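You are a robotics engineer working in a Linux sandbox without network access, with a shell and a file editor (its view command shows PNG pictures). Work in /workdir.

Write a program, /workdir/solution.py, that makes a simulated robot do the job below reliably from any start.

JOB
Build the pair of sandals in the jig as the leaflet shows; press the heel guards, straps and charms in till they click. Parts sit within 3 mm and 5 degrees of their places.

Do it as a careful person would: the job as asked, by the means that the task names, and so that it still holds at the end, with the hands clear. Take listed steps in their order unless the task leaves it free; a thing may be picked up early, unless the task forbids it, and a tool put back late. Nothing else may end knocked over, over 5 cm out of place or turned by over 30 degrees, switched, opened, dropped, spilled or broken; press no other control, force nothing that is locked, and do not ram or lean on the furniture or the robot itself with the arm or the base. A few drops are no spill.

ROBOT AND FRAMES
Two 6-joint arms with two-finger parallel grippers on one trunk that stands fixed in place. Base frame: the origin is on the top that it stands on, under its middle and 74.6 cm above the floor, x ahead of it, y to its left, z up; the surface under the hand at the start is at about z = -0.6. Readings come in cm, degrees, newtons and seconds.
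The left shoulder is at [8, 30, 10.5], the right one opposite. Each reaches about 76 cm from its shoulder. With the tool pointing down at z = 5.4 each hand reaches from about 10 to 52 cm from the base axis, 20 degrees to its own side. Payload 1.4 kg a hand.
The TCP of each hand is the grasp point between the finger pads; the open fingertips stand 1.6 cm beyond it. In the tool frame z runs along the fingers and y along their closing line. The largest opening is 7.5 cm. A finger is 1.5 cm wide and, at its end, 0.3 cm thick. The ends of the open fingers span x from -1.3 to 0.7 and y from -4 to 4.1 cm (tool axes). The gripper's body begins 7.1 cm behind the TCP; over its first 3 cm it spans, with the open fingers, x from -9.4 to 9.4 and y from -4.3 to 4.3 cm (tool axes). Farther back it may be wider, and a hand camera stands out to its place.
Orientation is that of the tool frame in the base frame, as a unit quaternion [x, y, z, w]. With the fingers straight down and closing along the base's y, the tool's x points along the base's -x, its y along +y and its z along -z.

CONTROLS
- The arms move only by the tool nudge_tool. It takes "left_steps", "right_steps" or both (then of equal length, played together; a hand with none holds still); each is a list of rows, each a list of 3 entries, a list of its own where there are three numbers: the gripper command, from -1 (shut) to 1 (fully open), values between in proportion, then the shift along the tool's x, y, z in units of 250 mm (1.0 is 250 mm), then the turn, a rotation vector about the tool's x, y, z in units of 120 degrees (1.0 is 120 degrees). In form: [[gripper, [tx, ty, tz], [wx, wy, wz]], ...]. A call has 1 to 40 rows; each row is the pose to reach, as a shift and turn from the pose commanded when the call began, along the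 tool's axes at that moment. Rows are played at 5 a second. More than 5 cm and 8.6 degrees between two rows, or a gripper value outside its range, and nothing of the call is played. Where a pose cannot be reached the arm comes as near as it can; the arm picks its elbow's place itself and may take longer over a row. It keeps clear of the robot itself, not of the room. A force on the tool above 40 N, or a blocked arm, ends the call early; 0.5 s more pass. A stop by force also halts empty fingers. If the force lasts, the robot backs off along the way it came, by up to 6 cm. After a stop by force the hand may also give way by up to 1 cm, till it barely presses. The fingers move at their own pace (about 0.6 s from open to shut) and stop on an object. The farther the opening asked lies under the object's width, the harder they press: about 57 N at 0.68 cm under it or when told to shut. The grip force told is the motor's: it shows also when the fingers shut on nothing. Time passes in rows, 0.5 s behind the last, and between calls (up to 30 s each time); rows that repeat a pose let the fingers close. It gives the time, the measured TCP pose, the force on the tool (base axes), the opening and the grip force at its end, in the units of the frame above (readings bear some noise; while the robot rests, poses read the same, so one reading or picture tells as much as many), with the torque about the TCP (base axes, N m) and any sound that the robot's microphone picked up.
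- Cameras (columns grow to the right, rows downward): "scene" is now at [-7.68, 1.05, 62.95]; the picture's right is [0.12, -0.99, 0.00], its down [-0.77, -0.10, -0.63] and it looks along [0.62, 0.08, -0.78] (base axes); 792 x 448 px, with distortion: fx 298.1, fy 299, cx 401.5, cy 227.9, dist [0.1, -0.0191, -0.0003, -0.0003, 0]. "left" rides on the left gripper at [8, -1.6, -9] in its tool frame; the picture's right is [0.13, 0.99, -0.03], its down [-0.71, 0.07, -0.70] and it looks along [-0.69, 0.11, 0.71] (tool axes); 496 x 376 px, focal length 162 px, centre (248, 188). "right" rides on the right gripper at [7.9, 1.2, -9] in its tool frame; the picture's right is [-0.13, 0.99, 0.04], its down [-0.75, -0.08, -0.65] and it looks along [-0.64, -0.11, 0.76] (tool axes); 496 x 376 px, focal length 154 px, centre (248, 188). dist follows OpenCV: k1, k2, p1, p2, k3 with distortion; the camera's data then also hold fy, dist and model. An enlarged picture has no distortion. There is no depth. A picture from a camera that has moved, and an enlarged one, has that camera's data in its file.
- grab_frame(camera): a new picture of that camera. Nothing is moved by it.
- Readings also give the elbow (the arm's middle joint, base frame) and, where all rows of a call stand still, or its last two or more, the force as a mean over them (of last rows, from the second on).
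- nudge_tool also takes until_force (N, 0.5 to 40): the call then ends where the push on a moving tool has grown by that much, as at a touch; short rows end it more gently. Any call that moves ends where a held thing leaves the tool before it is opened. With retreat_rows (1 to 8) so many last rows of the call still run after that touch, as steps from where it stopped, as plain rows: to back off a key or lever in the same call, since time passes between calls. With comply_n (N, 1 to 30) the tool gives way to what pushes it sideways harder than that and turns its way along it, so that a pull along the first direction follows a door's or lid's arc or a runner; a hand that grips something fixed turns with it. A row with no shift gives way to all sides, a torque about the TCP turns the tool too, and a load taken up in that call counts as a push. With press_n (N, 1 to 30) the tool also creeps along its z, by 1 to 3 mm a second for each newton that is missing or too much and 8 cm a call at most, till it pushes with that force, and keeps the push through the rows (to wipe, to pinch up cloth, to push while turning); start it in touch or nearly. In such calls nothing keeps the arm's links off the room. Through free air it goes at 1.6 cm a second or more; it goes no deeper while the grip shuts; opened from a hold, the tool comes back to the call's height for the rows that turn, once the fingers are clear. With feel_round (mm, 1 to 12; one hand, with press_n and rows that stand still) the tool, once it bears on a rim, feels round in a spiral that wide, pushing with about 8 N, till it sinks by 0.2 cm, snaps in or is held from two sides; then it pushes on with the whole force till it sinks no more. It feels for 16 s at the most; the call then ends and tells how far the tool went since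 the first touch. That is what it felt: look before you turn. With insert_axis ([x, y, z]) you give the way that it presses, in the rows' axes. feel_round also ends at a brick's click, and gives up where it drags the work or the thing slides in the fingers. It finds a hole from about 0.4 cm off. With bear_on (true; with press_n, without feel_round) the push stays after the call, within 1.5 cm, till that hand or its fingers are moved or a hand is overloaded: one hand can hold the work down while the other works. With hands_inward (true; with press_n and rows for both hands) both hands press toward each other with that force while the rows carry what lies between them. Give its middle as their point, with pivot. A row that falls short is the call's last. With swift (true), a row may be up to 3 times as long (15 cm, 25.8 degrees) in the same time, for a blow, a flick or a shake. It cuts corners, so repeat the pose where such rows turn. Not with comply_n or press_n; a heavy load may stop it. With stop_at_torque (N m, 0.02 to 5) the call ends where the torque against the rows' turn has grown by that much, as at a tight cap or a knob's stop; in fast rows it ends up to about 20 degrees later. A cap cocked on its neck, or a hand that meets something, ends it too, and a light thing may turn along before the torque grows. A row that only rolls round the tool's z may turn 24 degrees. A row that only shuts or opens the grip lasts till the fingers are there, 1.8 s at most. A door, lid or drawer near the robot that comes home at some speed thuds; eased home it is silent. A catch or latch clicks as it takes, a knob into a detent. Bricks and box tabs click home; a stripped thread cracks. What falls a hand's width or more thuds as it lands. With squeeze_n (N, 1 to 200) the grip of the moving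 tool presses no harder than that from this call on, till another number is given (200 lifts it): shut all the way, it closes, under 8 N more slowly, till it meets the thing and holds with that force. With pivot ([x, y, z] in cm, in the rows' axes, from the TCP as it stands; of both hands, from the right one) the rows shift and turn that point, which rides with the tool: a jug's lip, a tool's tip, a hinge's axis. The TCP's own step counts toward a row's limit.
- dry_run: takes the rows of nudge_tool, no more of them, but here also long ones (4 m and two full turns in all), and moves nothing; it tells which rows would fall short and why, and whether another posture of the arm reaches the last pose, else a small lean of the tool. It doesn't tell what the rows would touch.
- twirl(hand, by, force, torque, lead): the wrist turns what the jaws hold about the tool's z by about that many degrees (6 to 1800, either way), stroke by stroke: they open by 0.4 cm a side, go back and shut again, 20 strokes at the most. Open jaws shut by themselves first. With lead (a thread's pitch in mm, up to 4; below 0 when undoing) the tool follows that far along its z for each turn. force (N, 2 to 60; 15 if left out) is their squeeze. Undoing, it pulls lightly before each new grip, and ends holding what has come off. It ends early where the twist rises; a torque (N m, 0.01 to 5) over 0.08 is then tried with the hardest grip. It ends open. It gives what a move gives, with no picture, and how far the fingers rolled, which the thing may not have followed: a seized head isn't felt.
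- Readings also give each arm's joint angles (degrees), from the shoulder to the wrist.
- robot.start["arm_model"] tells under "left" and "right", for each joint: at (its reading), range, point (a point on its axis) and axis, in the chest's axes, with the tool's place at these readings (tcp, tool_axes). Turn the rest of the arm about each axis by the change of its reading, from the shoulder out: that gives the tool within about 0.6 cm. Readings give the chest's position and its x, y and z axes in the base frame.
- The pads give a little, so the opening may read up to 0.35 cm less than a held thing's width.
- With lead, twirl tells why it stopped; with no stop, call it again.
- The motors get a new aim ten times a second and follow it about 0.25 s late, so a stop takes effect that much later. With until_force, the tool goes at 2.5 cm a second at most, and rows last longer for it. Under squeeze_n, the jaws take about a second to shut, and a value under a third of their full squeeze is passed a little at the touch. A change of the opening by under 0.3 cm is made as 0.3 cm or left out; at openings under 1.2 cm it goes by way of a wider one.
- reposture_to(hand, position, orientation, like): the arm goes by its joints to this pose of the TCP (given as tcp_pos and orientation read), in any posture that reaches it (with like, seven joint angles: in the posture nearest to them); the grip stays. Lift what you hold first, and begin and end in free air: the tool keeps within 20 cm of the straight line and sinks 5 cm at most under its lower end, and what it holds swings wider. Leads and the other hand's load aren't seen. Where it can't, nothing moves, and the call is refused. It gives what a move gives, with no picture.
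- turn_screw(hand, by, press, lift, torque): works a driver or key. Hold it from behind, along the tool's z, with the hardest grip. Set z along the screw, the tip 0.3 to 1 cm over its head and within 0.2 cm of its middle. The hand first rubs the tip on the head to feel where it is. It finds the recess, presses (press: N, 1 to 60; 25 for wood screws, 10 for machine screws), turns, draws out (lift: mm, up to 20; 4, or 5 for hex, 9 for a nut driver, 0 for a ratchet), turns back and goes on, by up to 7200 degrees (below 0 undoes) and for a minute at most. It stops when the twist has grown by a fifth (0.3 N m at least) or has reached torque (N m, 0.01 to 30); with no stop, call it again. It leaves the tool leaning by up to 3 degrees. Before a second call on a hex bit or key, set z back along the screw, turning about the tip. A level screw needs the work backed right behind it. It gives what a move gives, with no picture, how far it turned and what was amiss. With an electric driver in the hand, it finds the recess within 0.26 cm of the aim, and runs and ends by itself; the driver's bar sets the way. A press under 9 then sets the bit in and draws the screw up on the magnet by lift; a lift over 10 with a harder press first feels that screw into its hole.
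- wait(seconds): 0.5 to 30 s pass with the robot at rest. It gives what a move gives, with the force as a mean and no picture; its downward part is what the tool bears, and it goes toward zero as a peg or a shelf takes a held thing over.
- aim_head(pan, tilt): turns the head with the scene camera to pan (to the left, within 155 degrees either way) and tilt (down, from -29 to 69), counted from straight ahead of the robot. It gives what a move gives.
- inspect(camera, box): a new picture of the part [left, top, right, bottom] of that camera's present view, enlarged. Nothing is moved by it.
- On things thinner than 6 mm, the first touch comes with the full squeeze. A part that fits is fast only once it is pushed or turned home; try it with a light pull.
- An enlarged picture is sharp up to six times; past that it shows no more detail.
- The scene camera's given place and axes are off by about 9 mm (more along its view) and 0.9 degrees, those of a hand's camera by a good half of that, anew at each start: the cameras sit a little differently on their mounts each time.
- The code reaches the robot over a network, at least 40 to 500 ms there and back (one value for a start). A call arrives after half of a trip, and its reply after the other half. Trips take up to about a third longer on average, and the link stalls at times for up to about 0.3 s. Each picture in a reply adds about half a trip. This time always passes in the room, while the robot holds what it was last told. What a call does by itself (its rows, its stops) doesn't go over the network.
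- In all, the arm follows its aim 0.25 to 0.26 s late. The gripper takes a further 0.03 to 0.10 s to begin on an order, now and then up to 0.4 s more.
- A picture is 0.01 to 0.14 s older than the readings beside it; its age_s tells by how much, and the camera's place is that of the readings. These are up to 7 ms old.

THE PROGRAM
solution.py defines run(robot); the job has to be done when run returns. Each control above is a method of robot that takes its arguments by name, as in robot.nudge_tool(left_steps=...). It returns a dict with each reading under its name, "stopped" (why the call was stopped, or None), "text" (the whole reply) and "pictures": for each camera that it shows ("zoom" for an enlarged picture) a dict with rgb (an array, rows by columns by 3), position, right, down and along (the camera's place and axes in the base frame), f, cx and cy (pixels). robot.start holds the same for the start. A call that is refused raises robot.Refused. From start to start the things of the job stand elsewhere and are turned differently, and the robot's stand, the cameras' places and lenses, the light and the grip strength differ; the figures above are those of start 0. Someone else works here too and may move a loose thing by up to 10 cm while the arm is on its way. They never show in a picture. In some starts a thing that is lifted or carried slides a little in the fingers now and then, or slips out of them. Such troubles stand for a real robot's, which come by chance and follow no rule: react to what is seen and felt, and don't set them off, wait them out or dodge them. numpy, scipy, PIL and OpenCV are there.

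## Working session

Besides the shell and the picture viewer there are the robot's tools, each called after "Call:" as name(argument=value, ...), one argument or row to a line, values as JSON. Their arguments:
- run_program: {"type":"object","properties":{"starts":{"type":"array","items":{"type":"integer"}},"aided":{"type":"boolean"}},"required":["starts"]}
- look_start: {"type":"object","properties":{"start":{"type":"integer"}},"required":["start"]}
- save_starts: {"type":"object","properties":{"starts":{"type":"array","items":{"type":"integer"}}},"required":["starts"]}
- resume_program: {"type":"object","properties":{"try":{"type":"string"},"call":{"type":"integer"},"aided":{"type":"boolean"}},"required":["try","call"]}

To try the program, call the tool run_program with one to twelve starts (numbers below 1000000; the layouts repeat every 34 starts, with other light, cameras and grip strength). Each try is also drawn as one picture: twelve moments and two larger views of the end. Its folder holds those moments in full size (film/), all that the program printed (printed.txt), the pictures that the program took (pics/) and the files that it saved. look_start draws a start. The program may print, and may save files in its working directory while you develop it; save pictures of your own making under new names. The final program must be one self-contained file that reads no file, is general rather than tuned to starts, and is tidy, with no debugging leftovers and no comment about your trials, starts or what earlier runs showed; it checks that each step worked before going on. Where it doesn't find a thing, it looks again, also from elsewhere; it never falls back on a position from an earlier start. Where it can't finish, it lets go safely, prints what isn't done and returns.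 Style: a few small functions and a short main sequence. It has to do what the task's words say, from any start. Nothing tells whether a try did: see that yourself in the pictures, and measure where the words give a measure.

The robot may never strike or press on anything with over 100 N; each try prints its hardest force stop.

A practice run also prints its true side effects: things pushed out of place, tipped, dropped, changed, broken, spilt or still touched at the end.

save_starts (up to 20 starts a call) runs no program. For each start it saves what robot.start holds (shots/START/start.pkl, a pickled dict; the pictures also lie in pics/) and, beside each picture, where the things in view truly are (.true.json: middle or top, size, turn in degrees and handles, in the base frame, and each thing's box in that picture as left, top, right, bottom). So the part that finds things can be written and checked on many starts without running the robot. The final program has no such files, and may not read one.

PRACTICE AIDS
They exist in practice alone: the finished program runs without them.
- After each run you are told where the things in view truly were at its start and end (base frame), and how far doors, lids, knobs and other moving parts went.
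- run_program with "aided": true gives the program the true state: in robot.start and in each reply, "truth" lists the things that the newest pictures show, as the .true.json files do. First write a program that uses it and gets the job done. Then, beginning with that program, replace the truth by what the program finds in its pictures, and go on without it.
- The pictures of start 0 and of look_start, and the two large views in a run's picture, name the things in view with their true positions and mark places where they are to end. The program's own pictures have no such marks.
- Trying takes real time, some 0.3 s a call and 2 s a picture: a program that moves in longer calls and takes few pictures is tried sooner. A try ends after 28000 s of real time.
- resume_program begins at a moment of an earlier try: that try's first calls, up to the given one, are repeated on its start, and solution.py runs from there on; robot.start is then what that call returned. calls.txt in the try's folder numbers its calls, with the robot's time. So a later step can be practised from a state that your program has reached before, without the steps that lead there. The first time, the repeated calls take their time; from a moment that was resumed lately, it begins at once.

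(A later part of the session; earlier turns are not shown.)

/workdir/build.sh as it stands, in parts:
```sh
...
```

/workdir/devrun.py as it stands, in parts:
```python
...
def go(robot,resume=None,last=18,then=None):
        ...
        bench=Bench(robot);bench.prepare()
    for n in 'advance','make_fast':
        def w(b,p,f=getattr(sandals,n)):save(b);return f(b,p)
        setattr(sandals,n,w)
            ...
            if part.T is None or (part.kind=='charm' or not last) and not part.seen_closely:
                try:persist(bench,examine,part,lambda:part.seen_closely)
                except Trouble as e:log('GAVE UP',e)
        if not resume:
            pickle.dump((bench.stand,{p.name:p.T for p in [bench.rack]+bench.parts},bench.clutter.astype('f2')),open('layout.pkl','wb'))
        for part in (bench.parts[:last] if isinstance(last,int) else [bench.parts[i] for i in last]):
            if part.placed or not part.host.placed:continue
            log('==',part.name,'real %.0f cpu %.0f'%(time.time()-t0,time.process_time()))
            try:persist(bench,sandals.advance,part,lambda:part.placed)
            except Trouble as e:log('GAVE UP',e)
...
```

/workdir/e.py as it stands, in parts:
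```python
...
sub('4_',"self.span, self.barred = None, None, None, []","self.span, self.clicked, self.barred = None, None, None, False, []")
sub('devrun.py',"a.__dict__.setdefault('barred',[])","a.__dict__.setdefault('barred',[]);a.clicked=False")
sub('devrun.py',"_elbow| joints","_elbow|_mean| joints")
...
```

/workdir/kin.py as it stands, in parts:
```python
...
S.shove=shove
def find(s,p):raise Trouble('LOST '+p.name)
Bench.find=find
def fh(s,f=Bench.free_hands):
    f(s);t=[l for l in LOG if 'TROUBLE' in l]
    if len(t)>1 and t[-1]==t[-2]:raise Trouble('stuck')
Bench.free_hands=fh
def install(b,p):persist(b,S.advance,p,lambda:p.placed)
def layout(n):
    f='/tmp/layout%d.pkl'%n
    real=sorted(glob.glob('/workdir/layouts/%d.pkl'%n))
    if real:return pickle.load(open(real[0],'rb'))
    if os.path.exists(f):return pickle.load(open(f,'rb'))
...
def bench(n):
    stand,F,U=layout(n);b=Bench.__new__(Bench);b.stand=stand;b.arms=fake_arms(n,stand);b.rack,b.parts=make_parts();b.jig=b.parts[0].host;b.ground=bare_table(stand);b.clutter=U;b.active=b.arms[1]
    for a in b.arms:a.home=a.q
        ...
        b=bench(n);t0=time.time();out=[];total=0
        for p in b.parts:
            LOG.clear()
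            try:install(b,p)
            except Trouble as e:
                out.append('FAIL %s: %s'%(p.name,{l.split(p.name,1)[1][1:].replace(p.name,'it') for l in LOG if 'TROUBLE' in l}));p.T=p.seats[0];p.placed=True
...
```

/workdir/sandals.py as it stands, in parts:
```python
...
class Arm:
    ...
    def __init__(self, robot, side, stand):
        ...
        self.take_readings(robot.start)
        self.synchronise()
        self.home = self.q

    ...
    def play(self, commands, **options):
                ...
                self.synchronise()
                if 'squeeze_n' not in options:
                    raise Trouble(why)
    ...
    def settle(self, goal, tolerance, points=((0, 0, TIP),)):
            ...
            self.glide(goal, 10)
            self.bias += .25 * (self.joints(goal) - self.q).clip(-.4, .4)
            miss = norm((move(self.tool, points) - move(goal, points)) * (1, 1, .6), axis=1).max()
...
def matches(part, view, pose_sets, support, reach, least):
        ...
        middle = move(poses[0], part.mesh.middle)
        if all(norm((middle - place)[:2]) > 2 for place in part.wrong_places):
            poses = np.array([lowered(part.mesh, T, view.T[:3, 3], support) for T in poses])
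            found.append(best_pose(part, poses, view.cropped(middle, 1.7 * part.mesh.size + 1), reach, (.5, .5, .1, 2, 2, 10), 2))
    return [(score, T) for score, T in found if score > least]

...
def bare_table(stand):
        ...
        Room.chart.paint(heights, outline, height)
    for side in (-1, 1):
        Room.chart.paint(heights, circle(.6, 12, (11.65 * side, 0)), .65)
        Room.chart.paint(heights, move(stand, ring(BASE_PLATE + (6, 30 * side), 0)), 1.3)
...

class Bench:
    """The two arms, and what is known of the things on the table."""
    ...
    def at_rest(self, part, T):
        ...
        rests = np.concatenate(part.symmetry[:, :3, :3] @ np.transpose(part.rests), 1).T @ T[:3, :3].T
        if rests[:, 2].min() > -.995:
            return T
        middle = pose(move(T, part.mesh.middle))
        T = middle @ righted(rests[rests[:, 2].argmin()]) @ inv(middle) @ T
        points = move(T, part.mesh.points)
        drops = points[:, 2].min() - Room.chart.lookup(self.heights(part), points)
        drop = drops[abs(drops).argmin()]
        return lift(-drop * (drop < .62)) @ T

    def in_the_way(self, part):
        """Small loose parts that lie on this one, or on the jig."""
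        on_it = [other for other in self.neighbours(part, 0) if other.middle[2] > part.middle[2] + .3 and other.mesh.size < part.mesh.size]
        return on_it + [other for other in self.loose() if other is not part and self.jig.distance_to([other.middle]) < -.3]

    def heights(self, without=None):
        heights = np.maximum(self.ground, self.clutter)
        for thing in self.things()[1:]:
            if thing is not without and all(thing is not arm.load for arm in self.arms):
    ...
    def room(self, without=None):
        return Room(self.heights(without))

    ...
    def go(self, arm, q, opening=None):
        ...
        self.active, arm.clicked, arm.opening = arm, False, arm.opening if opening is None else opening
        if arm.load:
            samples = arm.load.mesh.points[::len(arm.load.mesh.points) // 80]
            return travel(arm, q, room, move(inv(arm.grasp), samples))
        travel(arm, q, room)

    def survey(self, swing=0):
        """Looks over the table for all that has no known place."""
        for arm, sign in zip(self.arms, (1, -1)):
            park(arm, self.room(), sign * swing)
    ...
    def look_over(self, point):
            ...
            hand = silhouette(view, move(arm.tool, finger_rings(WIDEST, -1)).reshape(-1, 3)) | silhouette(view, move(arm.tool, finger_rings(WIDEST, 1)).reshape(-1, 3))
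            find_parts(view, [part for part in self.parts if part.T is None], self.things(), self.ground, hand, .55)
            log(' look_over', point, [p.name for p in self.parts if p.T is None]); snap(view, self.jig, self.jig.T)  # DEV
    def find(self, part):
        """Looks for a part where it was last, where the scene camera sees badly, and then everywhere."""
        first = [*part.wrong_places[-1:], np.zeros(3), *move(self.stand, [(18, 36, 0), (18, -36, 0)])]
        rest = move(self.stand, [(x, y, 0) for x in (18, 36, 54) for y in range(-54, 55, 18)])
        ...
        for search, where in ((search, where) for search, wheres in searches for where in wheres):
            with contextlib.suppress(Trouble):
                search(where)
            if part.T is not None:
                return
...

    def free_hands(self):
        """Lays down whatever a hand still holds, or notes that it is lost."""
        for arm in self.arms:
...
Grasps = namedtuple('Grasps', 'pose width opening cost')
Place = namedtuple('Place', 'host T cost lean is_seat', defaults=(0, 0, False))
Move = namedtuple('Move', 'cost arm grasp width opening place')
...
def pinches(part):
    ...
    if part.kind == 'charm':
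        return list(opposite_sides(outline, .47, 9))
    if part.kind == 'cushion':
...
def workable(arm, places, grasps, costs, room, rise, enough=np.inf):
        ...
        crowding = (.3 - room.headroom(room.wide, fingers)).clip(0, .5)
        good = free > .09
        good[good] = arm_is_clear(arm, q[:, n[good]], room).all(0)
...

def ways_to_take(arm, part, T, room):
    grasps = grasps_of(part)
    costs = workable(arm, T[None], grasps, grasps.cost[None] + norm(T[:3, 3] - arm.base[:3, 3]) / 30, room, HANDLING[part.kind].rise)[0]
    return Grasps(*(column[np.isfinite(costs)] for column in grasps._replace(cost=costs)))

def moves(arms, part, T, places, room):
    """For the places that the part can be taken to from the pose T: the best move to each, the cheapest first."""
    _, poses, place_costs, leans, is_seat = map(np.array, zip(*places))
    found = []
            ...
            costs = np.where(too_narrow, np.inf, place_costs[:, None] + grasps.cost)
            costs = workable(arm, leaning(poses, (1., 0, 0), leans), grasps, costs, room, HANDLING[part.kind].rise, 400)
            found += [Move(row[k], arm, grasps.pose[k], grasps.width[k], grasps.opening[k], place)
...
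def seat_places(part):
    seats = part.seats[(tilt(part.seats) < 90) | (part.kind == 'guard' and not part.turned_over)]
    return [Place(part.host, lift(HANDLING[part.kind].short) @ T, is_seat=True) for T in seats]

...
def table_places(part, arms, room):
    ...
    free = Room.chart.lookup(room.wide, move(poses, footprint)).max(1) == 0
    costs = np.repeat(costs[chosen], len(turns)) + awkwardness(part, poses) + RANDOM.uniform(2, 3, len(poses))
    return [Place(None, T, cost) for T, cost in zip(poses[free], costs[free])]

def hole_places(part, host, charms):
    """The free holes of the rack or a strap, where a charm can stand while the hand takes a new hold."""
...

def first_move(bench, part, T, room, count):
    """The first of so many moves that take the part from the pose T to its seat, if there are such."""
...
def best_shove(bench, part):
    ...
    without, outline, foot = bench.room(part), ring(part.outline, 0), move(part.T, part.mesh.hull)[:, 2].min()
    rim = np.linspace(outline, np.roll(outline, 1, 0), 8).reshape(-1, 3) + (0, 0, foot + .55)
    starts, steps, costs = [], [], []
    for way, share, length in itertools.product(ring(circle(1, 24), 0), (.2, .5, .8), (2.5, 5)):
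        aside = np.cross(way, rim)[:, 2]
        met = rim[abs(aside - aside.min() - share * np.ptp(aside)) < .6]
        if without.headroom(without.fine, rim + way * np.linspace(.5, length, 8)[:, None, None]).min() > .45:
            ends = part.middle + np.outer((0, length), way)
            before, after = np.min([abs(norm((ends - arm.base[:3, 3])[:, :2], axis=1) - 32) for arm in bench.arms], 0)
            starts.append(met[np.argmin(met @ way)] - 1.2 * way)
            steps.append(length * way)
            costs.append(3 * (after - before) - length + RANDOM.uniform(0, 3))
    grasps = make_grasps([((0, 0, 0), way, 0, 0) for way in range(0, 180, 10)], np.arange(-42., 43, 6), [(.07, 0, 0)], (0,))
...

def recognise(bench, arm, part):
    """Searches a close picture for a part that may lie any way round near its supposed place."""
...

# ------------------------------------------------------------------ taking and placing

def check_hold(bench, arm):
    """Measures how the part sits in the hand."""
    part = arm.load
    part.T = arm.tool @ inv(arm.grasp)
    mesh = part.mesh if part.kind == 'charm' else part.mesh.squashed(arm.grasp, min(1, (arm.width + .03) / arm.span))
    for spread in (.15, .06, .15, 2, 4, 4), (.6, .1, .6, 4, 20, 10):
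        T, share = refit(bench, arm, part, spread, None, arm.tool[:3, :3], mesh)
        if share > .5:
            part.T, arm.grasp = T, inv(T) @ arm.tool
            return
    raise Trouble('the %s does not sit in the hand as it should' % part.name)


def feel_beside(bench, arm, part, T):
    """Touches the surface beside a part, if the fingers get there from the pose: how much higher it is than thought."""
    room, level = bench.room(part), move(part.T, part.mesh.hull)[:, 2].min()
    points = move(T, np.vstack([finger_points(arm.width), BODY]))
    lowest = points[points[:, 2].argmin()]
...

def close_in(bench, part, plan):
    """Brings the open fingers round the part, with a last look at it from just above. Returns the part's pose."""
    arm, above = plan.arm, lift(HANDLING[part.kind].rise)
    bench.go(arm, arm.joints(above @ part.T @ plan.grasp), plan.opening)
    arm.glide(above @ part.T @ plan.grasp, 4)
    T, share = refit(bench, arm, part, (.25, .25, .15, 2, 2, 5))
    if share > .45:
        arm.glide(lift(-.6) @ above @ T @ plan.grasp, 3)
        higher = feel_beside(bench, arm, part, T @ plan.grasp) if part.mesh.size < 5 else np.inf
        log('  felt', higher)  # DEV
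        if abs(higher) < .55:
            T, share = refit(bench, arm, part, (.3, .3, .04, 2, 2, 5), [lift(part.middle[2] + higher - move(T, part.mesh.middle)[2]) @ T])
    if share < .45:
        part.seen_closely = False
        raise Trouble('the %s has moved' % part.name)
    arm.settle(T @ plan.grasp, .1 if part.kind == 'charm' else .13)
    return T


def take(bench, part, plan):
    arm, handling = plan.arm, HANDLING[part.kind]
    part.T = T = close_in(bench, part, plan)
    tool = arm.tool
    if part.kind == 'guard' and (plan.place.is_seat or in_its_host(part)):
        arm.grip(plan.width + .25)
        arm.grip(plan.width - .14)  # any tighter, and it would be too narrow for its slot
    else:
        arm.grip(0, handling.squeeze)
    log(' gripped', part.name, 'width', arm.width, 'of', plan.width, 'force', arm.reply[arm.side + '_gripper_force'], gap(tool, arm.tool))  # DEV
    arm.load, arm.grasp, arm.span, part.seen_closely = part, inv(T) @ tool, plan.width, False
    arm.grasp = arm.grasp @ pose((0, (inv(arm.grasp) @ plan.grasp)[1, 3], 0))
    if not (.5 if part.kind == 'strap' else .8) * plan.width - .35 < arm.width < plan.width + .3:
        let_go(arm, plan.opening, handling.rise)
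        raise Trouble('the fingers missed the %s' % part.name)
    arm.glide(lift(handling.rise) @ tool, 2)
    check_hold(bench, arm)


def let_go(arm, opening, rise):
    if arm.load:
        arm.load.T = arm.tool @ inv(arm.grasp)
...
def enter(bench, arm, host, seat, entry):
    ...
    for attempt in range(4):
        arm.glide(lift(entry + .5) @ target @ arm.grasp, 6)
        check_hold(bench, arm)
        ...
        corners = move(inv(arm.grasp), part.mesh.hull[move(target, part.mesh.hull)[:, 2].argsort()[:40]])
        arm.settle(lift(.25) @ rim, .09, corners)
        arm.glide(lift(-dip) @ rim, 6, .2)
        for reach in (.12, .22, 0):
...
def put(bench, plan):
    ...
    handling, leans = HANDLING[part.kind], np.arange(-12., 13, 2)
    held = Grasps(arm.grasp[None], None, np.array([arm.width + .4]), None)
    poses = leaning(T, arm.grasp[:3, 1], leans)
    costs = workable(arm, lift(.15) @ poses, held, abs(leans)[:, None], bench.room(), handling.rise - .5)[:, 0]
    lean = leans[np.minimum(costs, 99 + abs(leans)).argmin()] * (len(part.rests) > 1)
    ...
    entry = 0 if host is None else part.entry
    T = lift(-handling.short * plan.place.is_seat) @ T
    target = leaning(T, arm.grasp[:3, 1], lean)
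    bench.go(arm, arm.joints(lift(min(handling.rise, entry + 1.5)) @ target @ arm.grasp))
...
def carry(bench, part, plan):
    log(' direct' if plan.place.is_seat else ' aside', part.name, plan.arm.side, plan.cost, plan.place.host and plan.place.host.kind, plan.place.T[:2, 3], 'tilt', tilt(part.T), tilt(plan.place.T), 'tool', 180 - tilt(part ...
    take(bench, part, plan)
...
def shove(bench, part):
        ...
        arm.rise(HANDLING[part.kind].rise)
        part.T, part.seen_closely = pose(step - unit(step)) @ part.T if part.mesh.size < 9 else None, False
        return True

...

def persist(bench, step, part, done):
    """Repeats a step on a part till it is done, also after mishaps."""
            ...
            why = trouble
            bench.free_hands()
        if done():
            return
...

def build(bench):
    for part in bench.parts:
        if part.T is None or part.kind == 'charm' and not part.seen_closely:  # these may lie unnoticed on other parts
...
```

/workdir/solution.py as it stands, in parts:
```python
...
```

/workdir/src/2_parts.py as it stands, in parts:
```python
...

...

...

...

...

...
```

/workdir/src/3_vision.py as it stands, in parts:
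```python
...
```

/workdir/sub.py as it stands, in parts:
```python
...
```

```bash
cd /workdir && export OPENBLAS_NUM_THREADS=1; python3 - <<'E'
from sub import *
# parts
sub('2_',"(0, -.492), (.621, -.488)","(0, -.49), (.621, -.49)")
sub('2_','''def orientations(''','''def steadiness(mesh, rest):
    """By how many degrees a shape can be tipped before it falls off this rest."""
    points = move(righted(rest), mesh.hull - mesh.centre_of_mass)
    foot = points[points[:, 2] < points[:, 2].min() + .003 * mesh.size]
    return np.degrees(np.arctan2((foot[:, :2] @ circle(1).T).max(0).min(), -foot[0, 2]))


def orientations(''')
sub('2_','''        self.T, self.wrong_places, self.tries = None, [], 0
        self.placed = self.clicked = self.seen_closely = self.turned_over = False
''','''        self.T, self.last_place, self.wrong_places, self.sights, self.failed_holds, self.tries = None, np.zeros(3), [], [], [], 0
        self.placed = self.clicked = self.confirmed = self.seen_closely = self.turned_over = False
''')
sub('2_','''        self.wrong_places.append(self.middle * (1, 1, 0))
        self.T, self.seen_closely = None, False
''','''        self.last_place = self.middle * (1, 1, 0)
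        self.wrong_places = [] if self.confirmed else self.wrong_places + [self.last_place]
        self.T, self.confirmed, self.seen_closely = None, False, False
''')
sub('2_','''    def poses_at(self, point, step):
        """All the ways it may lie with its middle at the point."""
        return pose(point) @ orientations(self.rests, self.symmetry, step)''','''    def poses_at(self, point, step, rests=None):
        """All the ways it may lie with its middle at the point."""
        return pose(point) @ orientations(rests or self.rests, self.symmetry, step)''')
sub('2_',"PLATE = rounded(21, 21, .5)","PLATE, BOLTS = rounded(21, 21, .5), np.array([(-11.65, 0, 0), (11.65, 0, 0)])")
sub('6_','''    for side in (-1, 1):
        Room.chart.paint(heights, circle(.6, 12, (11.65 * side, 0)), .65)''','''    for side, bolt in zip((-1, 1), BOLTS):
        Room.chart.paint(heights, circle(.6, 12, bolt[:2]), .65)''')
sub('5_',"if all(norm((middle - place)[:2]) > 2 for place in part.wrong_places):","if all(norm((middle - place)[:2]) > 1.3 for place in (*BOLTS, *part.wrong_places)):")
# arm
sub('4_','''                self.synchronise()
                if 'squeeze_n\'''','''                for arm in self, self.other:  # a stop resets the commands of both
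                    arm.take_readings(self.reply)
                    arm.synchronise()
                if 'squeeze_n\'''')
sub('4_',"self.bias += .25 * (self.joints(goal) - self.q).clip(-.4, .4)","self.bias = (self.bias + .25 * (self.joints(goal) - self.q).clip(-.4, .4)).clip(-.35, .35)")
# bench
sub('7_','''        T = middle @ righted(rests[rests[:, 2].argmin()]) @ inv(middle) @ T
        points = move(T, part.mesh.points)
        drops = points[:, 2].min() - Room.chart.lookup(self.heights(part), points)
        drop = drops[abs(drops).argmin()]
        return lift(-drop * (drop < .62)) @ T
''','''        T = middle @ righted(rests[rests[:, 2].argmin()]) @ inv(middle) @ T
        drop = hover(part, T, self.heights(part))
        return lift(-drop * (drop < .62)) @ T

    def confirm(self, part, T):
        """Takes a part's pose from a close look. What was taken for a small unknown thing there was this part."""
        part.T, part.confirmed, part.seen_closely = T, True, True
        if not in_its_host(part):
            part.T = self.at_rest(part, T)
        labels, _ = ndimage.label((self.clutter > 0) & (self.clutter < 4))
        self.clutter[np.isin(labels, np.setdiff1d(Room.chart.lookup(labels, [part.middle]), 0))] = 0
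''')
sub('7_','''        heights = np.maximum(self.ground, self.clutter)
''','''        heights = self.ground.copy()
''')
sub('7_',"return Room(self.heights(without))","return Room(np.maximum(self.heights(without), self.clutter))")
sub('7_','''class Bench:''','''def hover(part, T, heights):
    """How far a part at T would float over what lies under it; below 0 if it would be sunk in that."""
    points = move(T, part.mesh.points)
    drops = points[:, 2].min() - Room.chart.lookup(heights, points)
    return drops[abs(drops).argmin()]


class Bench:''')
sub('7_',"first = [*part.wrong_places[-1:], np.zeros(3),","first = [part.last_place, np.zeros(3),")
sub('7_',"self.ground, hand, .55)","self.ground, hand, .48)")
between('7_','''
    def free_hands(self):''',None,'')
# grasps
sub('8_','''    grasps = grasps_of(part)
    costs = workable(arm, T[None], grasps, grasps.cost[None] + norm(T[:3, 3] - arm.base[:3, 3]) / 30, room, HANDLING[part.kind].rise)[0]
''','''    if arm.load:
        return present_hold(arm)
    grasps = grasps_of(part)
    costs = grasps.cost + norm(T[:3, 3] - arm.base[:3, 3]) / 30
    for hold in part.failed_holds[-4:]:
        costs += 3 * np.exp(-(norm(angles(inv(hold) @ T @ grasps.pose), axis=1) / 15) ** 2)
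    costs = workable(arm, T[None], grasps, costs[None], room, HANDLING[part.kind].rise)[0]
''')
sub('8_','''def ways_to_take(''','''def present_hold(arm):
    return Grasps(arm.grasp[None], np.array([arm.span]), np.array([arm.width + .4]), np.zeros(1))


def ways_to_take(''')
sub('8_','''    costs = np.repeat(costs[chosen], len(turns)) + awkwardness''','''    shaky = [max(0, 12 - steadiness(part.mesh, -T[2, :3])) for T in turns]
    costs = np.add.outer(costs[chosen], shaky).ravel() + awkwardness''')
sub('8_','''    rim = np.linspace(outline, np.roll(outline, 1, 0), 8).reshape(-1, 3) + (0, 0, foot + .55)
''','''    rim = np.linspace(outline, np.roll(outline, 1, 0), 8).reshape(-1, 3) + (0, 0, foot)
    core, heights = rim - .4 * unit(rim - rim.mean(0)), (.55, .85)[:1 + (part.middle[2] - foot > .55)]
''')
sub('8_','''    for way, share, length in itertools.product(ring(circle(1, 24), 0), (.2, .5, .8), (2.5, 5)):''','''    for way, share, length, height in itertools.product(ring(circle(1, 24), 0), (.2, .5, .8), (2.5, 5), heights):''')
sub('8_',"without.headroom(without.fine, rim + way * np.linspace(.5, length, 8)[:, None, None]).min() > .45:","without.headroom(without.fine, core + way * np.linspace(.5, length, 8)[:, None, None]).min() > -.1:")
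sub('8_',"starts.append(met[np.argmin(met @ way)] - 1.2 * way)","starts.append(met[np.argmin(met @ way)] - 1.2 * way + (0, 0, height))")
sub('8_',"costs.append(3 * (after - before) - length + RANDOM.uniform(0, 3))","costs.append(3 * (after - before) - length + 9 * height + 9 * abs(share - .5) + RANDOM.uniform(0, 3))")
# skills
between('9_','def recognise(','# ------------------------------------------------------------------ taking','''def possible_poses(part):
    """Sets of poses that a part may have near its supposed place, each with how unlikely it is."""
    if part.outlines:
        turns = heading(part.T) + np.array([-4, -2, 0, 2, 4, 176, 178, 180, 182, 184])
        return [(pose(part.middle) @ turn('z', turns) @ pose(-part.mesh.middle), 0)]
    others = [(part.poses_at(part.middle, 12, [rest]), .1 * np.exp(-steadiness(part.mesh, rest) / 4)) for rest in part.rests]
    return [(part.T[None], 0), *others]


def recognise(bench, arm, part):
    """Searches a close picture for a part that may lie any way round near its supposed place."""
    if part.kind != 'charm' and in_its_host(part) and find_in_seat(bench, arm, part):
        return True
    reach, spread = (1.2, (1, 1, .3, 1, 1, 10)) if part.outlines else (2, (1, 1, 1, 8, 8, 15))
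    view, fingers = arm.view(part.middle, part.mesh.size + 2 * reach), move(arm.tool, finger_triangles(arm.width))
    twins = [other for other in bench.loose() if other.kind == part.kind and part.outlines] or [part]
    heights, options = bench.heights(part), []
    for one, (poses, doubt) in itertools.product(twins, possible_poses(part)):
        score, T, share = best_pose(one, poses, view, reach, spread, 2 + 3 // len(part.rests), fingers)
        adrift = abs(hover(one, T, heights)) * (not in_its_host(part))
        options.append((score - doubt - np.interp(adrift, (.25, .9), (0, .15)), max(score, min(share - .08, score + .15)), T, one))
    _, score, T, found = max(options, key=lambda option: option[0])
    log(' recognise', part.name, '->', found.name, score, gap(part.T, T), 'tilt', tilt(T), 'low', move(T, part.mesh.hull)[:, 2].min()); snap(view, found, T)  # DEV
    if score > .6:
        T, part.T = found.look_alike(T, part.T), found.T
        bench.confirm(found, T)
    return score > .6 and found is part


def examine(bench, part):
    """Looks at a part, and at what lies close to it, with a hand's camera."""
    if part.T is None:
        bench.find(part)
    for _ in range(3):
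        for _, sight, q, arm in bench.viewpoints(part.middle, part.mesh.size, part.sights[-2:])[:1]:
            part.sights.append(sight)
            with contextlib.suppress(Trouble):
                bench.go(arm, q, WIDEST)
                if recognise(bench, arm, part):
                    return [recognise(bench, arm, other) for other in bench.neighbours(part, 3) if not other.seen_closely]
    part.lose()
    raise Trouble('the %s is not where it was seen' % part.name)


''')
between('9_','def check_hold(','def feel_beside','''def check_hold(bench, arm):
    """Measures how the part sits in the hand, where it may have turned or slid."""
    part = arm.load
    part.T = arm.tool @ inv(arm.grasp)
    mesh = part.mesh if part.kind == 'charm' else part.mesh.squashed(arm.grasp, min(1, (arm.width + .03) / arm.span))
    T, share = refit(bench, arm, part, (.15, .06, .15, 2, 4, 4), None, arm.tool[:3, :3], mesh)
    if share < .6:
        pinch = arm.tool @ lift(TIP - .5)
        swung = pinch @ turn('y', np.arange(-30, 31, 15)) @ inv(pinch) @ part.T
        guesses = [T @ turn('z', angle) for T in swung for angle in (range(-45, 46, 15) if part.kind == 'charm' else [0])]
        T, share = refit(bench, arm, part, (.4, .1, .4, 6, 10, 10), guesses, arm.tool[:3, :3], mesh)
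    if share < .5 or arm.width < .4 * arm.span:
        raise Trouble('the %s does not sit in the hand as it should' % part.name)
    part.T, arm.grasp = T, inv(T) @ arm.tool


''')
between('9_','def close_in(','def let_go','''def close_in(bench, part, plan):
    """Brings the open fingers round the part, with a last look at it from just above. Returns the part's pose."""
    arm, above, supposed = plan.arm, lift(HANDLING[part.kind].rise), part.T
    bench.go(arm, arm.joints(above @ part.T @ plan.grasp), plan.opening)
    arm.glide(above @ part.T @ plan.grasp, 4)
    T, share = refit(bench, arm, part, (.25, .25, .15, 2, 2, 5))
    if share < .58:
        share = float(recognise(bench, arm, part) and (abs(gap(supposed, part.T)) < (1, 1, .5, 12, 12, 12)).all())
        T = part.T
    if share > .48:
        arm.glide(lift(-.6) @ above @ T @ plan.grasp, 3)
        higher = feel_beside(bench, arm, part, T @ plan.grasp) if part.mesh.size < 5 else np.inf
        log('  felt', higher)  # DEV
        if abs(higher) < .55:
            felt = lift(part.middle[2] + higher - move(T, part.mesh.middle)[2]) @ T
            T, share = refit(bench, arm, part, (.3, .3, .04, 2, 2, 5), [felt])
    if share < .48:
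        part.seen_closely = False
        raise Trouble('the %s has moved' % part.name)
    arm.settle(T @ plan.grasp, .1 if part.kind == 'charm' else .13)
    return T


def take(bench, part, plan):
    arm, handling = plan.arm, HANDLING[part.kind]
    part.failed_holds.append(part.T @ plan.grasp)
    part.T = T = close_in(bench, part, plan)
    tool = arm.tool
    if part.kind == 'guard':  # held tighter, it springs from the fingers or is too narrow for its slot
        arm.grip(plan.width + .25)
        arm.grip(plan.width - (.14 if plan.place.is_seat else .45 if in_its_host(part) else .3))
    else:
        arm.grip(0, handling.squeeze)
    log(' gripped', part.name, 'width', arm.width, 'of', plan.width, 'force', arm.reply[arm.side + '_gripper_force'], gap(tool, arm.tool))  # DEV
    arm.load, arm.grasp, arm.span, part.seen_closely = part, inv(T) @ tool, plan.width, False
    arm.grasp = arm.grasp @ pose((0, (inv(arm.grasp) @ plan.grasp)[1, 3], 0))
    if not (.5 if part.kind == 'strap' else .8) * plan.width - .35 < arm.width < plan.width + .3:
        let_go(arm, plan.opening, handling.rise)
        raise Trouble('the fingers missed the %s' % part.name)
    arm.glide(lift(handling.rise) @ tool, 2)
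    check_hold(bench, arm)
    part.failed_holds, part.sights = [], []


''')
sub('9_','''    held = Grasps(arm.grasp[None], None, np.array([arm.width + .4]), None)
''','')
sub('9_',"lift(.15) @ poses, held,","lift(.15) @ poses, present_hold(arm),")
sub('9_','''        check_hold(bench, arm)
        arm.glide(lift(-.1 -''','''        with contextlib.suppress(Trouble):
            check_hold(bench, arm)
        arm.glide(lift(-.1 -''')
sub('9_','''        part.T, part.seen_closely = pose(step - unit(step)) @ part.T if part.mesh.size < 9 else None, False
''','''        part.T = pose(step - unit(step)) @ part.T
        part.lose()
        bench.find(part)
''')
sub('9_','''def persist(''','''def free_hand(bench, arm):
    """Lays down what a hand still holds, on a free place if it can, or notes that it is lost."""
    part, room = arm.load, bench.room()
    part.T = arm.tool @ inv(arm.grasp)
    if arm.width < .1:
        arm.load = None
        return part.lose()
    for plan in moves([arm], part, part.T, table_places(part, [arm], room), room)[:2]:
        with contextlib.suppress(Trouble):
            return put(bench, plan) if arm.load else None
    points = np.vstack([move(inv(arm.grasp), part.mesh.points), BODY, finger_points(arm.width)])
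    with contextlib.suppress(Trouble):
        arm.glide(lift(-max(room.headroom(room.fine, move(arm.tool, points)), 0)) @ arm.tool, 3)
    let_go(arm, arm.width + .8, 2.5)


def persist(''')
sub('9_','''            bench.free_hands()
''','''            if bench.active.load:
                with contextlib.suppress(Trouble):
                    free_hand(bench, bench.active)
''')
sub('3_','''its score and the pose."""''','''its score, pose and share of edges."""''')
sub('3_',"return scores.max(), fitted[scores.argmax()]","return scores.max(), *fits[scores.argmax()]")
sub('5_',"for score, T in found if score > least]","for score, T, _ in found if score > least]")
E
./build.sh; cat > t49.py <<'E'
"""re-run recognise on saved pictures; show the changed or doubtful ones"""
from snaps import *
import re,sandals,devrun,os
S=sandals;OUT=[]
S.log=lambda *a:OUT.append(a);S.snap=lambda v,t,T,*a:OUT.append((t,T));S.find_in_seat=lambda *a:False
class A:pass
ims=[];n=0;t0=time.time()
for run in sorted(glob.glob('runs/'+sys.argv[1]+'*')):
    seen=set();cks=sorted(int(f[2:6]) for f in os.listdir(run) if f.startswith('ck'));cur=None
    for l in open(run+'/log.txt'):
        m=re.match(r'(\d+) \S+ +recognise .* -> (.*?) (-?[\d.]+) \[',l)
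        if not m or not(float(m[3])<.62 or 'charm' in m[2]) or float(m[3])<.3:continue
        d=loadsnap(run[5:],m[1]);key=(d['name'],*(d['T'][:2,3]//2),*(d['view'].T[:3,3]//4))
        if key in seen:continue
        seen.add(key);c=max([c for c in cks if c<int(m[1])]+cks[:1])
        if c!=cur:b=devrun.loadck(run[5:],c);cur=c
        p=[p for p in b.parts if p.name==d['name']][0];p.T=d['guess'];a=A();a.tool,a.width,a.view=d['tool'],d['width'],lambda *x:d['view']
        OUT.clear();S.recognise(b,a,p);s,T=OUT[0][4],OUT[1][1];n+=1
        if s>.5 and(s<.66 or norm(gap(d['T'],p.look_alike(T,d['T']))[3:])>15) or float(m[3])>.6>s:
            v=d['view'].cropped(move(T,p.mesh.middle),p.mesh.size*1.6)
            im=draw(v,[(p.mesh,T)],400/v.rgb.shape[1],None);im=cv2.resize(im,(160,140),interpolation=cv2.INTER_AREA)
            cv2.putText(im,'%s %s'%(run[-2:],m[1]),(2,12),0,.42,(0,255,255));cv2.putText(im,'%d>%d t%d>%d'%(100*float(m[3]),100*s,tilt(d['T']),tilt(T)),(2,135),0,.5,(0,255,255));ims.append((s,im))
ims=[im for s,im in sorted(ims,key=lambda x:-x[0])];print(n,len(ims),(time.time()-t0)/n)
ims+=[0*ims[0]]*(-len(ims)%11);cv2.imwrite('v/a.png',np.vstack([np.hstack(ims[i:i+11]) for i in range(0,len(ims),11)]))
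E
python3 t49.py 046
```

```text
99 21 0.9365167087978787
```

View /workdir/v/a.png

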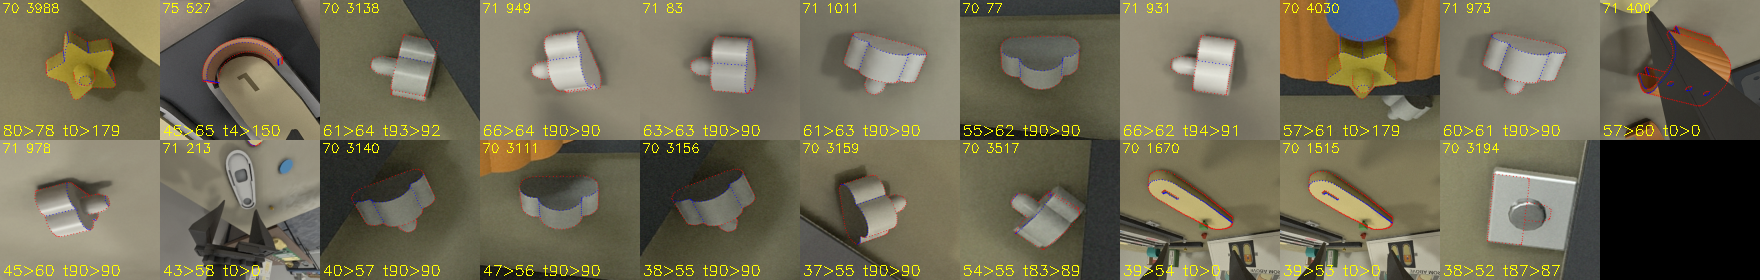

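```bash
cd /workdir && export OPENBLAS_NUM_THREADS=1; python3 - <<'E'
from sub import *
sub('9_','''    if score > .6:
        T, part.T''','''    if score > .56:
        T, part.T''')
sub('9_',"return score > .6 and found is part","return score > .56 and found is part")
sub('9_','''        arm.settle(lift(.25) @ rim, .09, corners)
''','''        if part.kind == 'guard':  # it comes from the heel's side, since the footbed stands higher than the rim
            arm.settle(pose((0, -.2, .25)) @ rim, .09, corners)
            arm.glide(pose((0, .05, .12)) @ rim, 6, .2)
        else:
            arm.settle(lift(.25) @ rim, .09, corners)
''')
sub('9_',"arm.glide(lift(entry + .5) @ target @ arm.grasp, 6)","arm.glide(pose((0, -.2 * (part.kind == 'guard'), entry + .55)) @ target @ arm.grasp, 6)")
sub('9_','''    for part in bench.parts:
        log('==', part.name)  # DEV
''','''    for part in steps(bench.parts):
        log('==', part.name)  # DEV
        part.placed = False
''')
sub('9_','''def build(''','''def steps(parts):
    """The leaflet's order, with a second look at the footbeds once the heel guards have been worked in beside them."""
    return [part for kind in ('sole', 'cushion', 'footbed', 'guard', 'footbed', 'strap', 'charm') for part in parts if part.kind == kind]


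def build(''')
s=open('devrun.py').read()
s=s.replace("def w(b,p,f=getattr(sandals,n)):save(b);return f(b,p)","""def w(b,p,f=getattr(sandals,n),n=n):
            if n!='make_fast' and COUNT[1]>LIMIT[0]:raise Budget()
            if n!='examine':save(b)
            return f(b,p)""").replace("'advance','make_fast':","'advance','make_fast','examine':").replace("def go(","LIMIT=[1e9]\nclass Budget(Exception):pass\ndef go(")
s=s.replace("except Trouble as e:log('GAVE UP',e)\n","except (Trouble,Budget) as e:log('GAVE UP',e)\n").replace("try:persist(bench,examine","try:LIMIT[0]=COUNT[1]+150;persist(bench,sandals.examine").replace("try:persist(bench,sandals.advance","try:LIMIT[0]=COUNT[1]+400;persist(bench,sandals.advance")
s=s.replace("            if part.placed or not part.host.placed:continue\n","            if part.placed or not part.host.placed:continue\n")
open('devrun.py','w').write(s)
s=open('kin.py').read()
a,b=s.index('def find(s,p)'),s.index('def install')
s=s[:a]+"""def find(s,p):
    if sys._getframe(1).f_code.co_name!='shove':raise Trouble('LOST '+p.name)
Bench.find=find
class Stuck(Exception):pass
def adv(b,p,f=S.advance):
    t=[l for l in LOG if 'TROUBLE' in l]
    if len(t)>2:raise Stuck
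    f(b,p)
S.advance=adv
"""+s[b:]
s=s.replace("except Trouble as e:","except (Trouble,Stuck) as e:").replace("b.clutter=U;","b.clutter=U.astype('f');").replace("if real:return","if real and all(T is not None for T in pickle.load(open(real[0],'rb'))[1].values()):return")
open('kin.py','w').write(s)
E
./build.sh; mkdir -p layouts; for s in 70 71 74 75; do cp runs/046_start$s/layout.pkl layouts/$((s%34)).pkl; done; (timeout 280 python3 kin.py 3 6 7 &  timeout 280 python3 kin.py 0 1 4 13; wait) 2>&1 | tail -12 | cut -c1-250; python3 - <<'E'
from kin import *
import devrun
b=devrun.loadck('046_start74',123);p=b.parts[16]
for a in b.arms:a.reply=None
print([(a.side,tilt(T),T[:3,3],s) for a,T,s in best_shove(b,p)],p.middle)
E
```

```text
3 91s 42 moves FAIL white cloud: set()
0 100s 43 moves [1 shove right footbed] FAIL white cloud: set() [1 shove white cloud]
6 88s 40 moves FAIL white cloud: set()
1 100s 45 moves FAIL right footbed: {'nohand it'} [4 shove right footbed] [2 shove teal guard] FAIL white cloud: set()
7 96s 41 moves FAIL white cloud: set()
[] [7.63 1.59 0.83]
```

```bash
cd /workdir && export OPENBLAS_NUM_THREADS=1; cat > t50.py <<'E'
from kin import *
import devrun
for n in 3,7:
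    b=bench(n)
    for p in b.parts[:12]:p.T=p.seats[0];p.placed=True
    for a in b.arms:park(a,b.room())
    p=b.parts[12];room=b.room(p);print([(round(float(tilt(righted(r)))),round(steadiness(p.mesh,r))) for r in p.rests])
    H=hole_places(p,p.host,[])
    print('hole->seat',''.join(str(len(moves(b.arms,p,h.T,seat_places(p),room))) for h in H))
    spot=min(table_places(p,b.arms,room),key=lambda q:q.cost).T[:2,3];print(spot)
    for yaw in range(0,360,30):
        T=pose((*spot,.49))@turn('z',yaw)@turn('x',90);m=moves(b.arms,p,T,H,room)
        print(yaw,sorted({(round(heading(o.place.T))%360) for o in m}),end='; ')
    print()
E
python3 t50.py
```

```text
[(180, 47), (90, 37), (90, 6), (90, 6), (90, 12), (51, 5), (51, 5), (38, 5), (38, 5), (90, 5), (90, 5), (0, 7)]
hole->seat 222222222211111222222222
[-26.56 -13.99]
0 []; 30 []; 60 []; 90 []; 120 []; 150 []; 180 []; 210 []; 240 []; 270 []; 300 []; 330 []; 
[(180, 47), (90, 37), (90, 6), (90, 6), (90, 12), (51, 5), (51, 5), (38, 5), (38, 5), (90, 5), (90, 5), (0, 7)]
hole->seat 222222222211111222222222
[23.33 -1.73]
0 []; 30 []; 60 []; 90 []; 120 []; 150 []; 180 []; 210 []; 240 []; 270 []; 300 []; 330 []; 
```

```bash
cd /workdir && export OPENBLAS_NUM_THREADS=1; python3 - <<'E'
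from sub import *
sub('8_',"Place = namedtuple('Place', 'host T cost lean is_seat', defaults=(0, 0, False))","Place = namedtuple('Place', 'host T cost short is_seat', defaults=(0, 0, False))")
sub('8_',"_, poses, place_costs, leans, is_seat =","_, poses, place_costs, short, is_seat =")
sub('8_',"leaning(poses, (1., 0, 0), leans), grasps","pose(np.outer(short, (0, 0, 1))) @ poses, grasps")
sub('8_',"Place(part.host, lift(HANDLING[part.kind].short) @ T, is_seat=True)","Place(part.host, T, 0, HANDLING[part.kind].short, True)")
between('8_','def hole_places','def first_move','''def hole_places(part):
    """A charm can stand in its hole, turned any way, while the hand takes a new hold."""
    poses = part.seats[0] @ turn('z', np.arange(0, 360, 15))
    return [Place(part.host, T, cost + RANDOM.uniform(), .3) for T, cost in zip(poses, awkwardness(part, poses))]


def resting_places(bench, part, room):
    return table_places(part, bench.arms, room) + (hole_places(part) if part.kind == 'charm' and part.host.placed else [])


''')
sub('8_',"good = free > .09","good = free > .04")
sub('8_',"""        return list(opposite_sides(outline, .47, 9))""","""        return [(*pinch, cost + extra) for z, extra in ((.47, 0), (.6, .7)) for *pinch, cost in opposite_sides(outline, z, 9)]""")
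sub('9_',"costs = workable(arm, lift(.15) @ poses,","costs = workable(arm, lift(plan.place.short + .15) @ poses,")
sub('9_',"    T = lift(-handling.short * plan.place.is_seat) @ T\n","")
sub('9_',"'lean', plan.place.lean, ","'pad', move(inv(plan.grasp), part.mesh.centre_of_mass)[::2], ")
E
./build.sh; sed -i 's/hole_places(p,p.host,\[\])/hole_places(p)/' t50.py; python3 t50.py; python3 - <<'E'
from kin import *
import devrun
b=devrun.loadck('046_start74',123);p=b.parts[16];w=b.room(p)
foot=move(p.T,p.mesh.hull)[:,2].min();print(foot,p.outline.round(1).tolist());x,y=Room.chart.cells(p.middle).round().astype(int)
print((10*b.room().fine[y-8:y+9:2,x-8:x+9]).round().astype(int))
E
```

```text
[(180, 47), (90, 37), (90, 6), (90, 6), (90, 12), (51, 5), (51, 5), (38, 5), (38, 5), (90, 5), (90, 5), (0, 7)]
hole->seat 222222222211111222222222
[-29.77 -17.21]
0 [105, 120, 240]; 30 [105, 120, 240]; 60 [105, 120, 240]; 90 [105, 120, 240]; 120 [105, 120, 240]; 150 []; 180 []; 210 []; 240 []; 270 []; 300 []; 330 [105, 120, 240]; 
[(180, 47), (90, 37), (90, 6), (90, 6), (90, 12), (51, 5), (51, 5), (38, 5), (38, 5), (90, 5), (90, 5), (0, 7)]
hole->seat 222222222211111222222222
[25.95 -1.33]
0 [165]; 30 [165]; 60 [165]; 90 [165]; 120 []; 150 []; 180 []; 210 []; 240 []; 270 []; 300 [60, 75, 90, 165, 195, 210, 225]; 330 [60, 75, 90, 165, 195, 210, 225]; 
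0.0035301977970219056 [[8.699999809265137, 1.600000023841858], [8.100000381469727, 2.200000047683716], [7.199999809265137, 2.200000047683716], [7.199999809265137, 2.200000047683716], [7.199999809265137, 2.0999999046325684], [7.099999904632568, 2.0999999046325684], [7.099999904632568, 2.0], [7.0, 2.0], [7.0, 2.0], [6.900000095367432, 1.100000023841858], [7.5, 0.5], [7.599999904632568, 0.6000000238418579], [8.100000381469727, 1.100000023841858], [8.199999809265137, 1.100000023841858], [8.199999809265137, 1.2000000476837158], [8.600000381469727, 1.600000023841858]]
[[ 4  4  4  4  4  4  4  4  4  4  4  4  4 10 10 10 10]
 [ 4  4  4  4  4  4  4  9 15  4  4  4  4 10 10 10 10]
 [ 4  4  4  4  4  9 15 15 15 15 15 16  4 10 10 10 10]
 [ 4  4  4  4 15 15 15 15 15 16 16 16 16 10 10 10 10]
 [ 4  4  4  4  4  4 15 16 16 16 16 16 15 14 14 10 10]
 [ 4  4  4  4 10 11 11 11 16 16 15 15 14 10 10 10 10]
 [ 4  4  4  4  4  4 11 10  4  4 15  7  4 10 10 10 10]
 [ 4  4  4  4  4  4  4  4  4  4  4  4  4 10 10 10 10]
 [ 4  4  4  4  4  4  4  4  4  4  4  4  4 10 10 10 10]]
```

```bash
cd /workdir && export OPENBLAS_NUM_THREADS=1; python3 - <<'E'
from sub import *
between('7_','''        if rests[:, 2].min() > -.995:''','''    def confirm''','''        middle, level = pose(move(T, part.mesh.middle)), rests[:, 2].min() < -.995
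        if level:
            T = middle @ righted(rests[rests[:, 2].argmin()]) @ inv(middle) @ T
        drop = hover(part, T, self.heights(part))
        return lift(-drop * (drop < .62 * level)) @ T

''')
s=open('kin.py').read()
s=s.replace("        for p in b.parts:\n            LOG.clear()","        only=[int(a[2:]) for a in sys.argv if a[:2]=='-p']\n        for i,p in enumerate(b.parts):\n            if only and i not in only:p.T=p.seats[0];p.placed=True;continue\n            LOG.clear()")
open('kin.py','w').write(s)
E
./build.sh; python3 - <<'E'
from kin import *
import devrun
b=devrun.loadck('046_start74',123);p=b.parts[16];p.T=b.at_rest(p,p.T)
print([(a.side,tilt(T),T[:3,3],s) for a,T,s in best_shove(b,p)],p.middle)
E
(timeout 500 python3 kin.py $(seq 0 2 33) -p12 &  timeout 500 python3 kin.py $(seq 1 2 33) -p12; wait) 2>&1 | cut -c1-100 | sed 's/white cloud//' | xargs -d'\n'
```

```text
[('left', np.float64(156.0), array([7.87, 3.57, 2.41]), array([-1.29, -4.83,  0.  ]))] [7.63 1.59 1.19]
1 2s 0 moves FAIL : {'nohand green diamond'} 3 1s 0 moves FAIL : {'nohand yellow star'} 5 1s 0 moves FAIL : {'nohand red heart'} 0 6s 4 moves [1 shove ] 7 2s 2 moves  9 2s 0 moves FAIL : {'nohand blue ball'} 2 4s 3 moves  11 1s 0 moves FAIL : {'nohand purple flower'} 13 3s 1 moves FAIL : {'nohand red heart'} 4 6s 3 moves  6 1s 0 moves FAIL : {'nohand red heart'} 8 2s 0 moves FAIL : {'nohand purple flower'} 10 1s 0 moves FAIL : {'nohand purple flower'} 12 2s 0 moves FAIL : {'nohand blue ball'} 15 11s 9 moves [5 shove ] 17 1s 0 moves FAIL : {'nohand purple flower'} 19 1s 0 moves FAIL : {'nohand red heart'} 14 5s 3 moves  21 5s 3 moves  16 5s 3 moves  23 2s 2 moves  18 4s 1 moves FAIL : {'nohand yellow star'} 25 4s 3 moves  27 1s 0 moves FAIL : {'nohand yellow star'} 20 6s 3 moves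  29 2s 0 moves FAIL : {'nohand blue ball'} 31 3s 0 moves FAIL : {'nohand yellow star'} 22 12s 4 moves  33 9s 7 moves [4 shove ] 24 2s 0 moves FAIL : {'nohand blue ball'} 26 1s 0 moves FAIL : {'nohand red heart'} 28 2s 0 moves FAIL : {'nohand it'} 30 4s 4 moves [2 shove ] 32 6s 3 moves 
```

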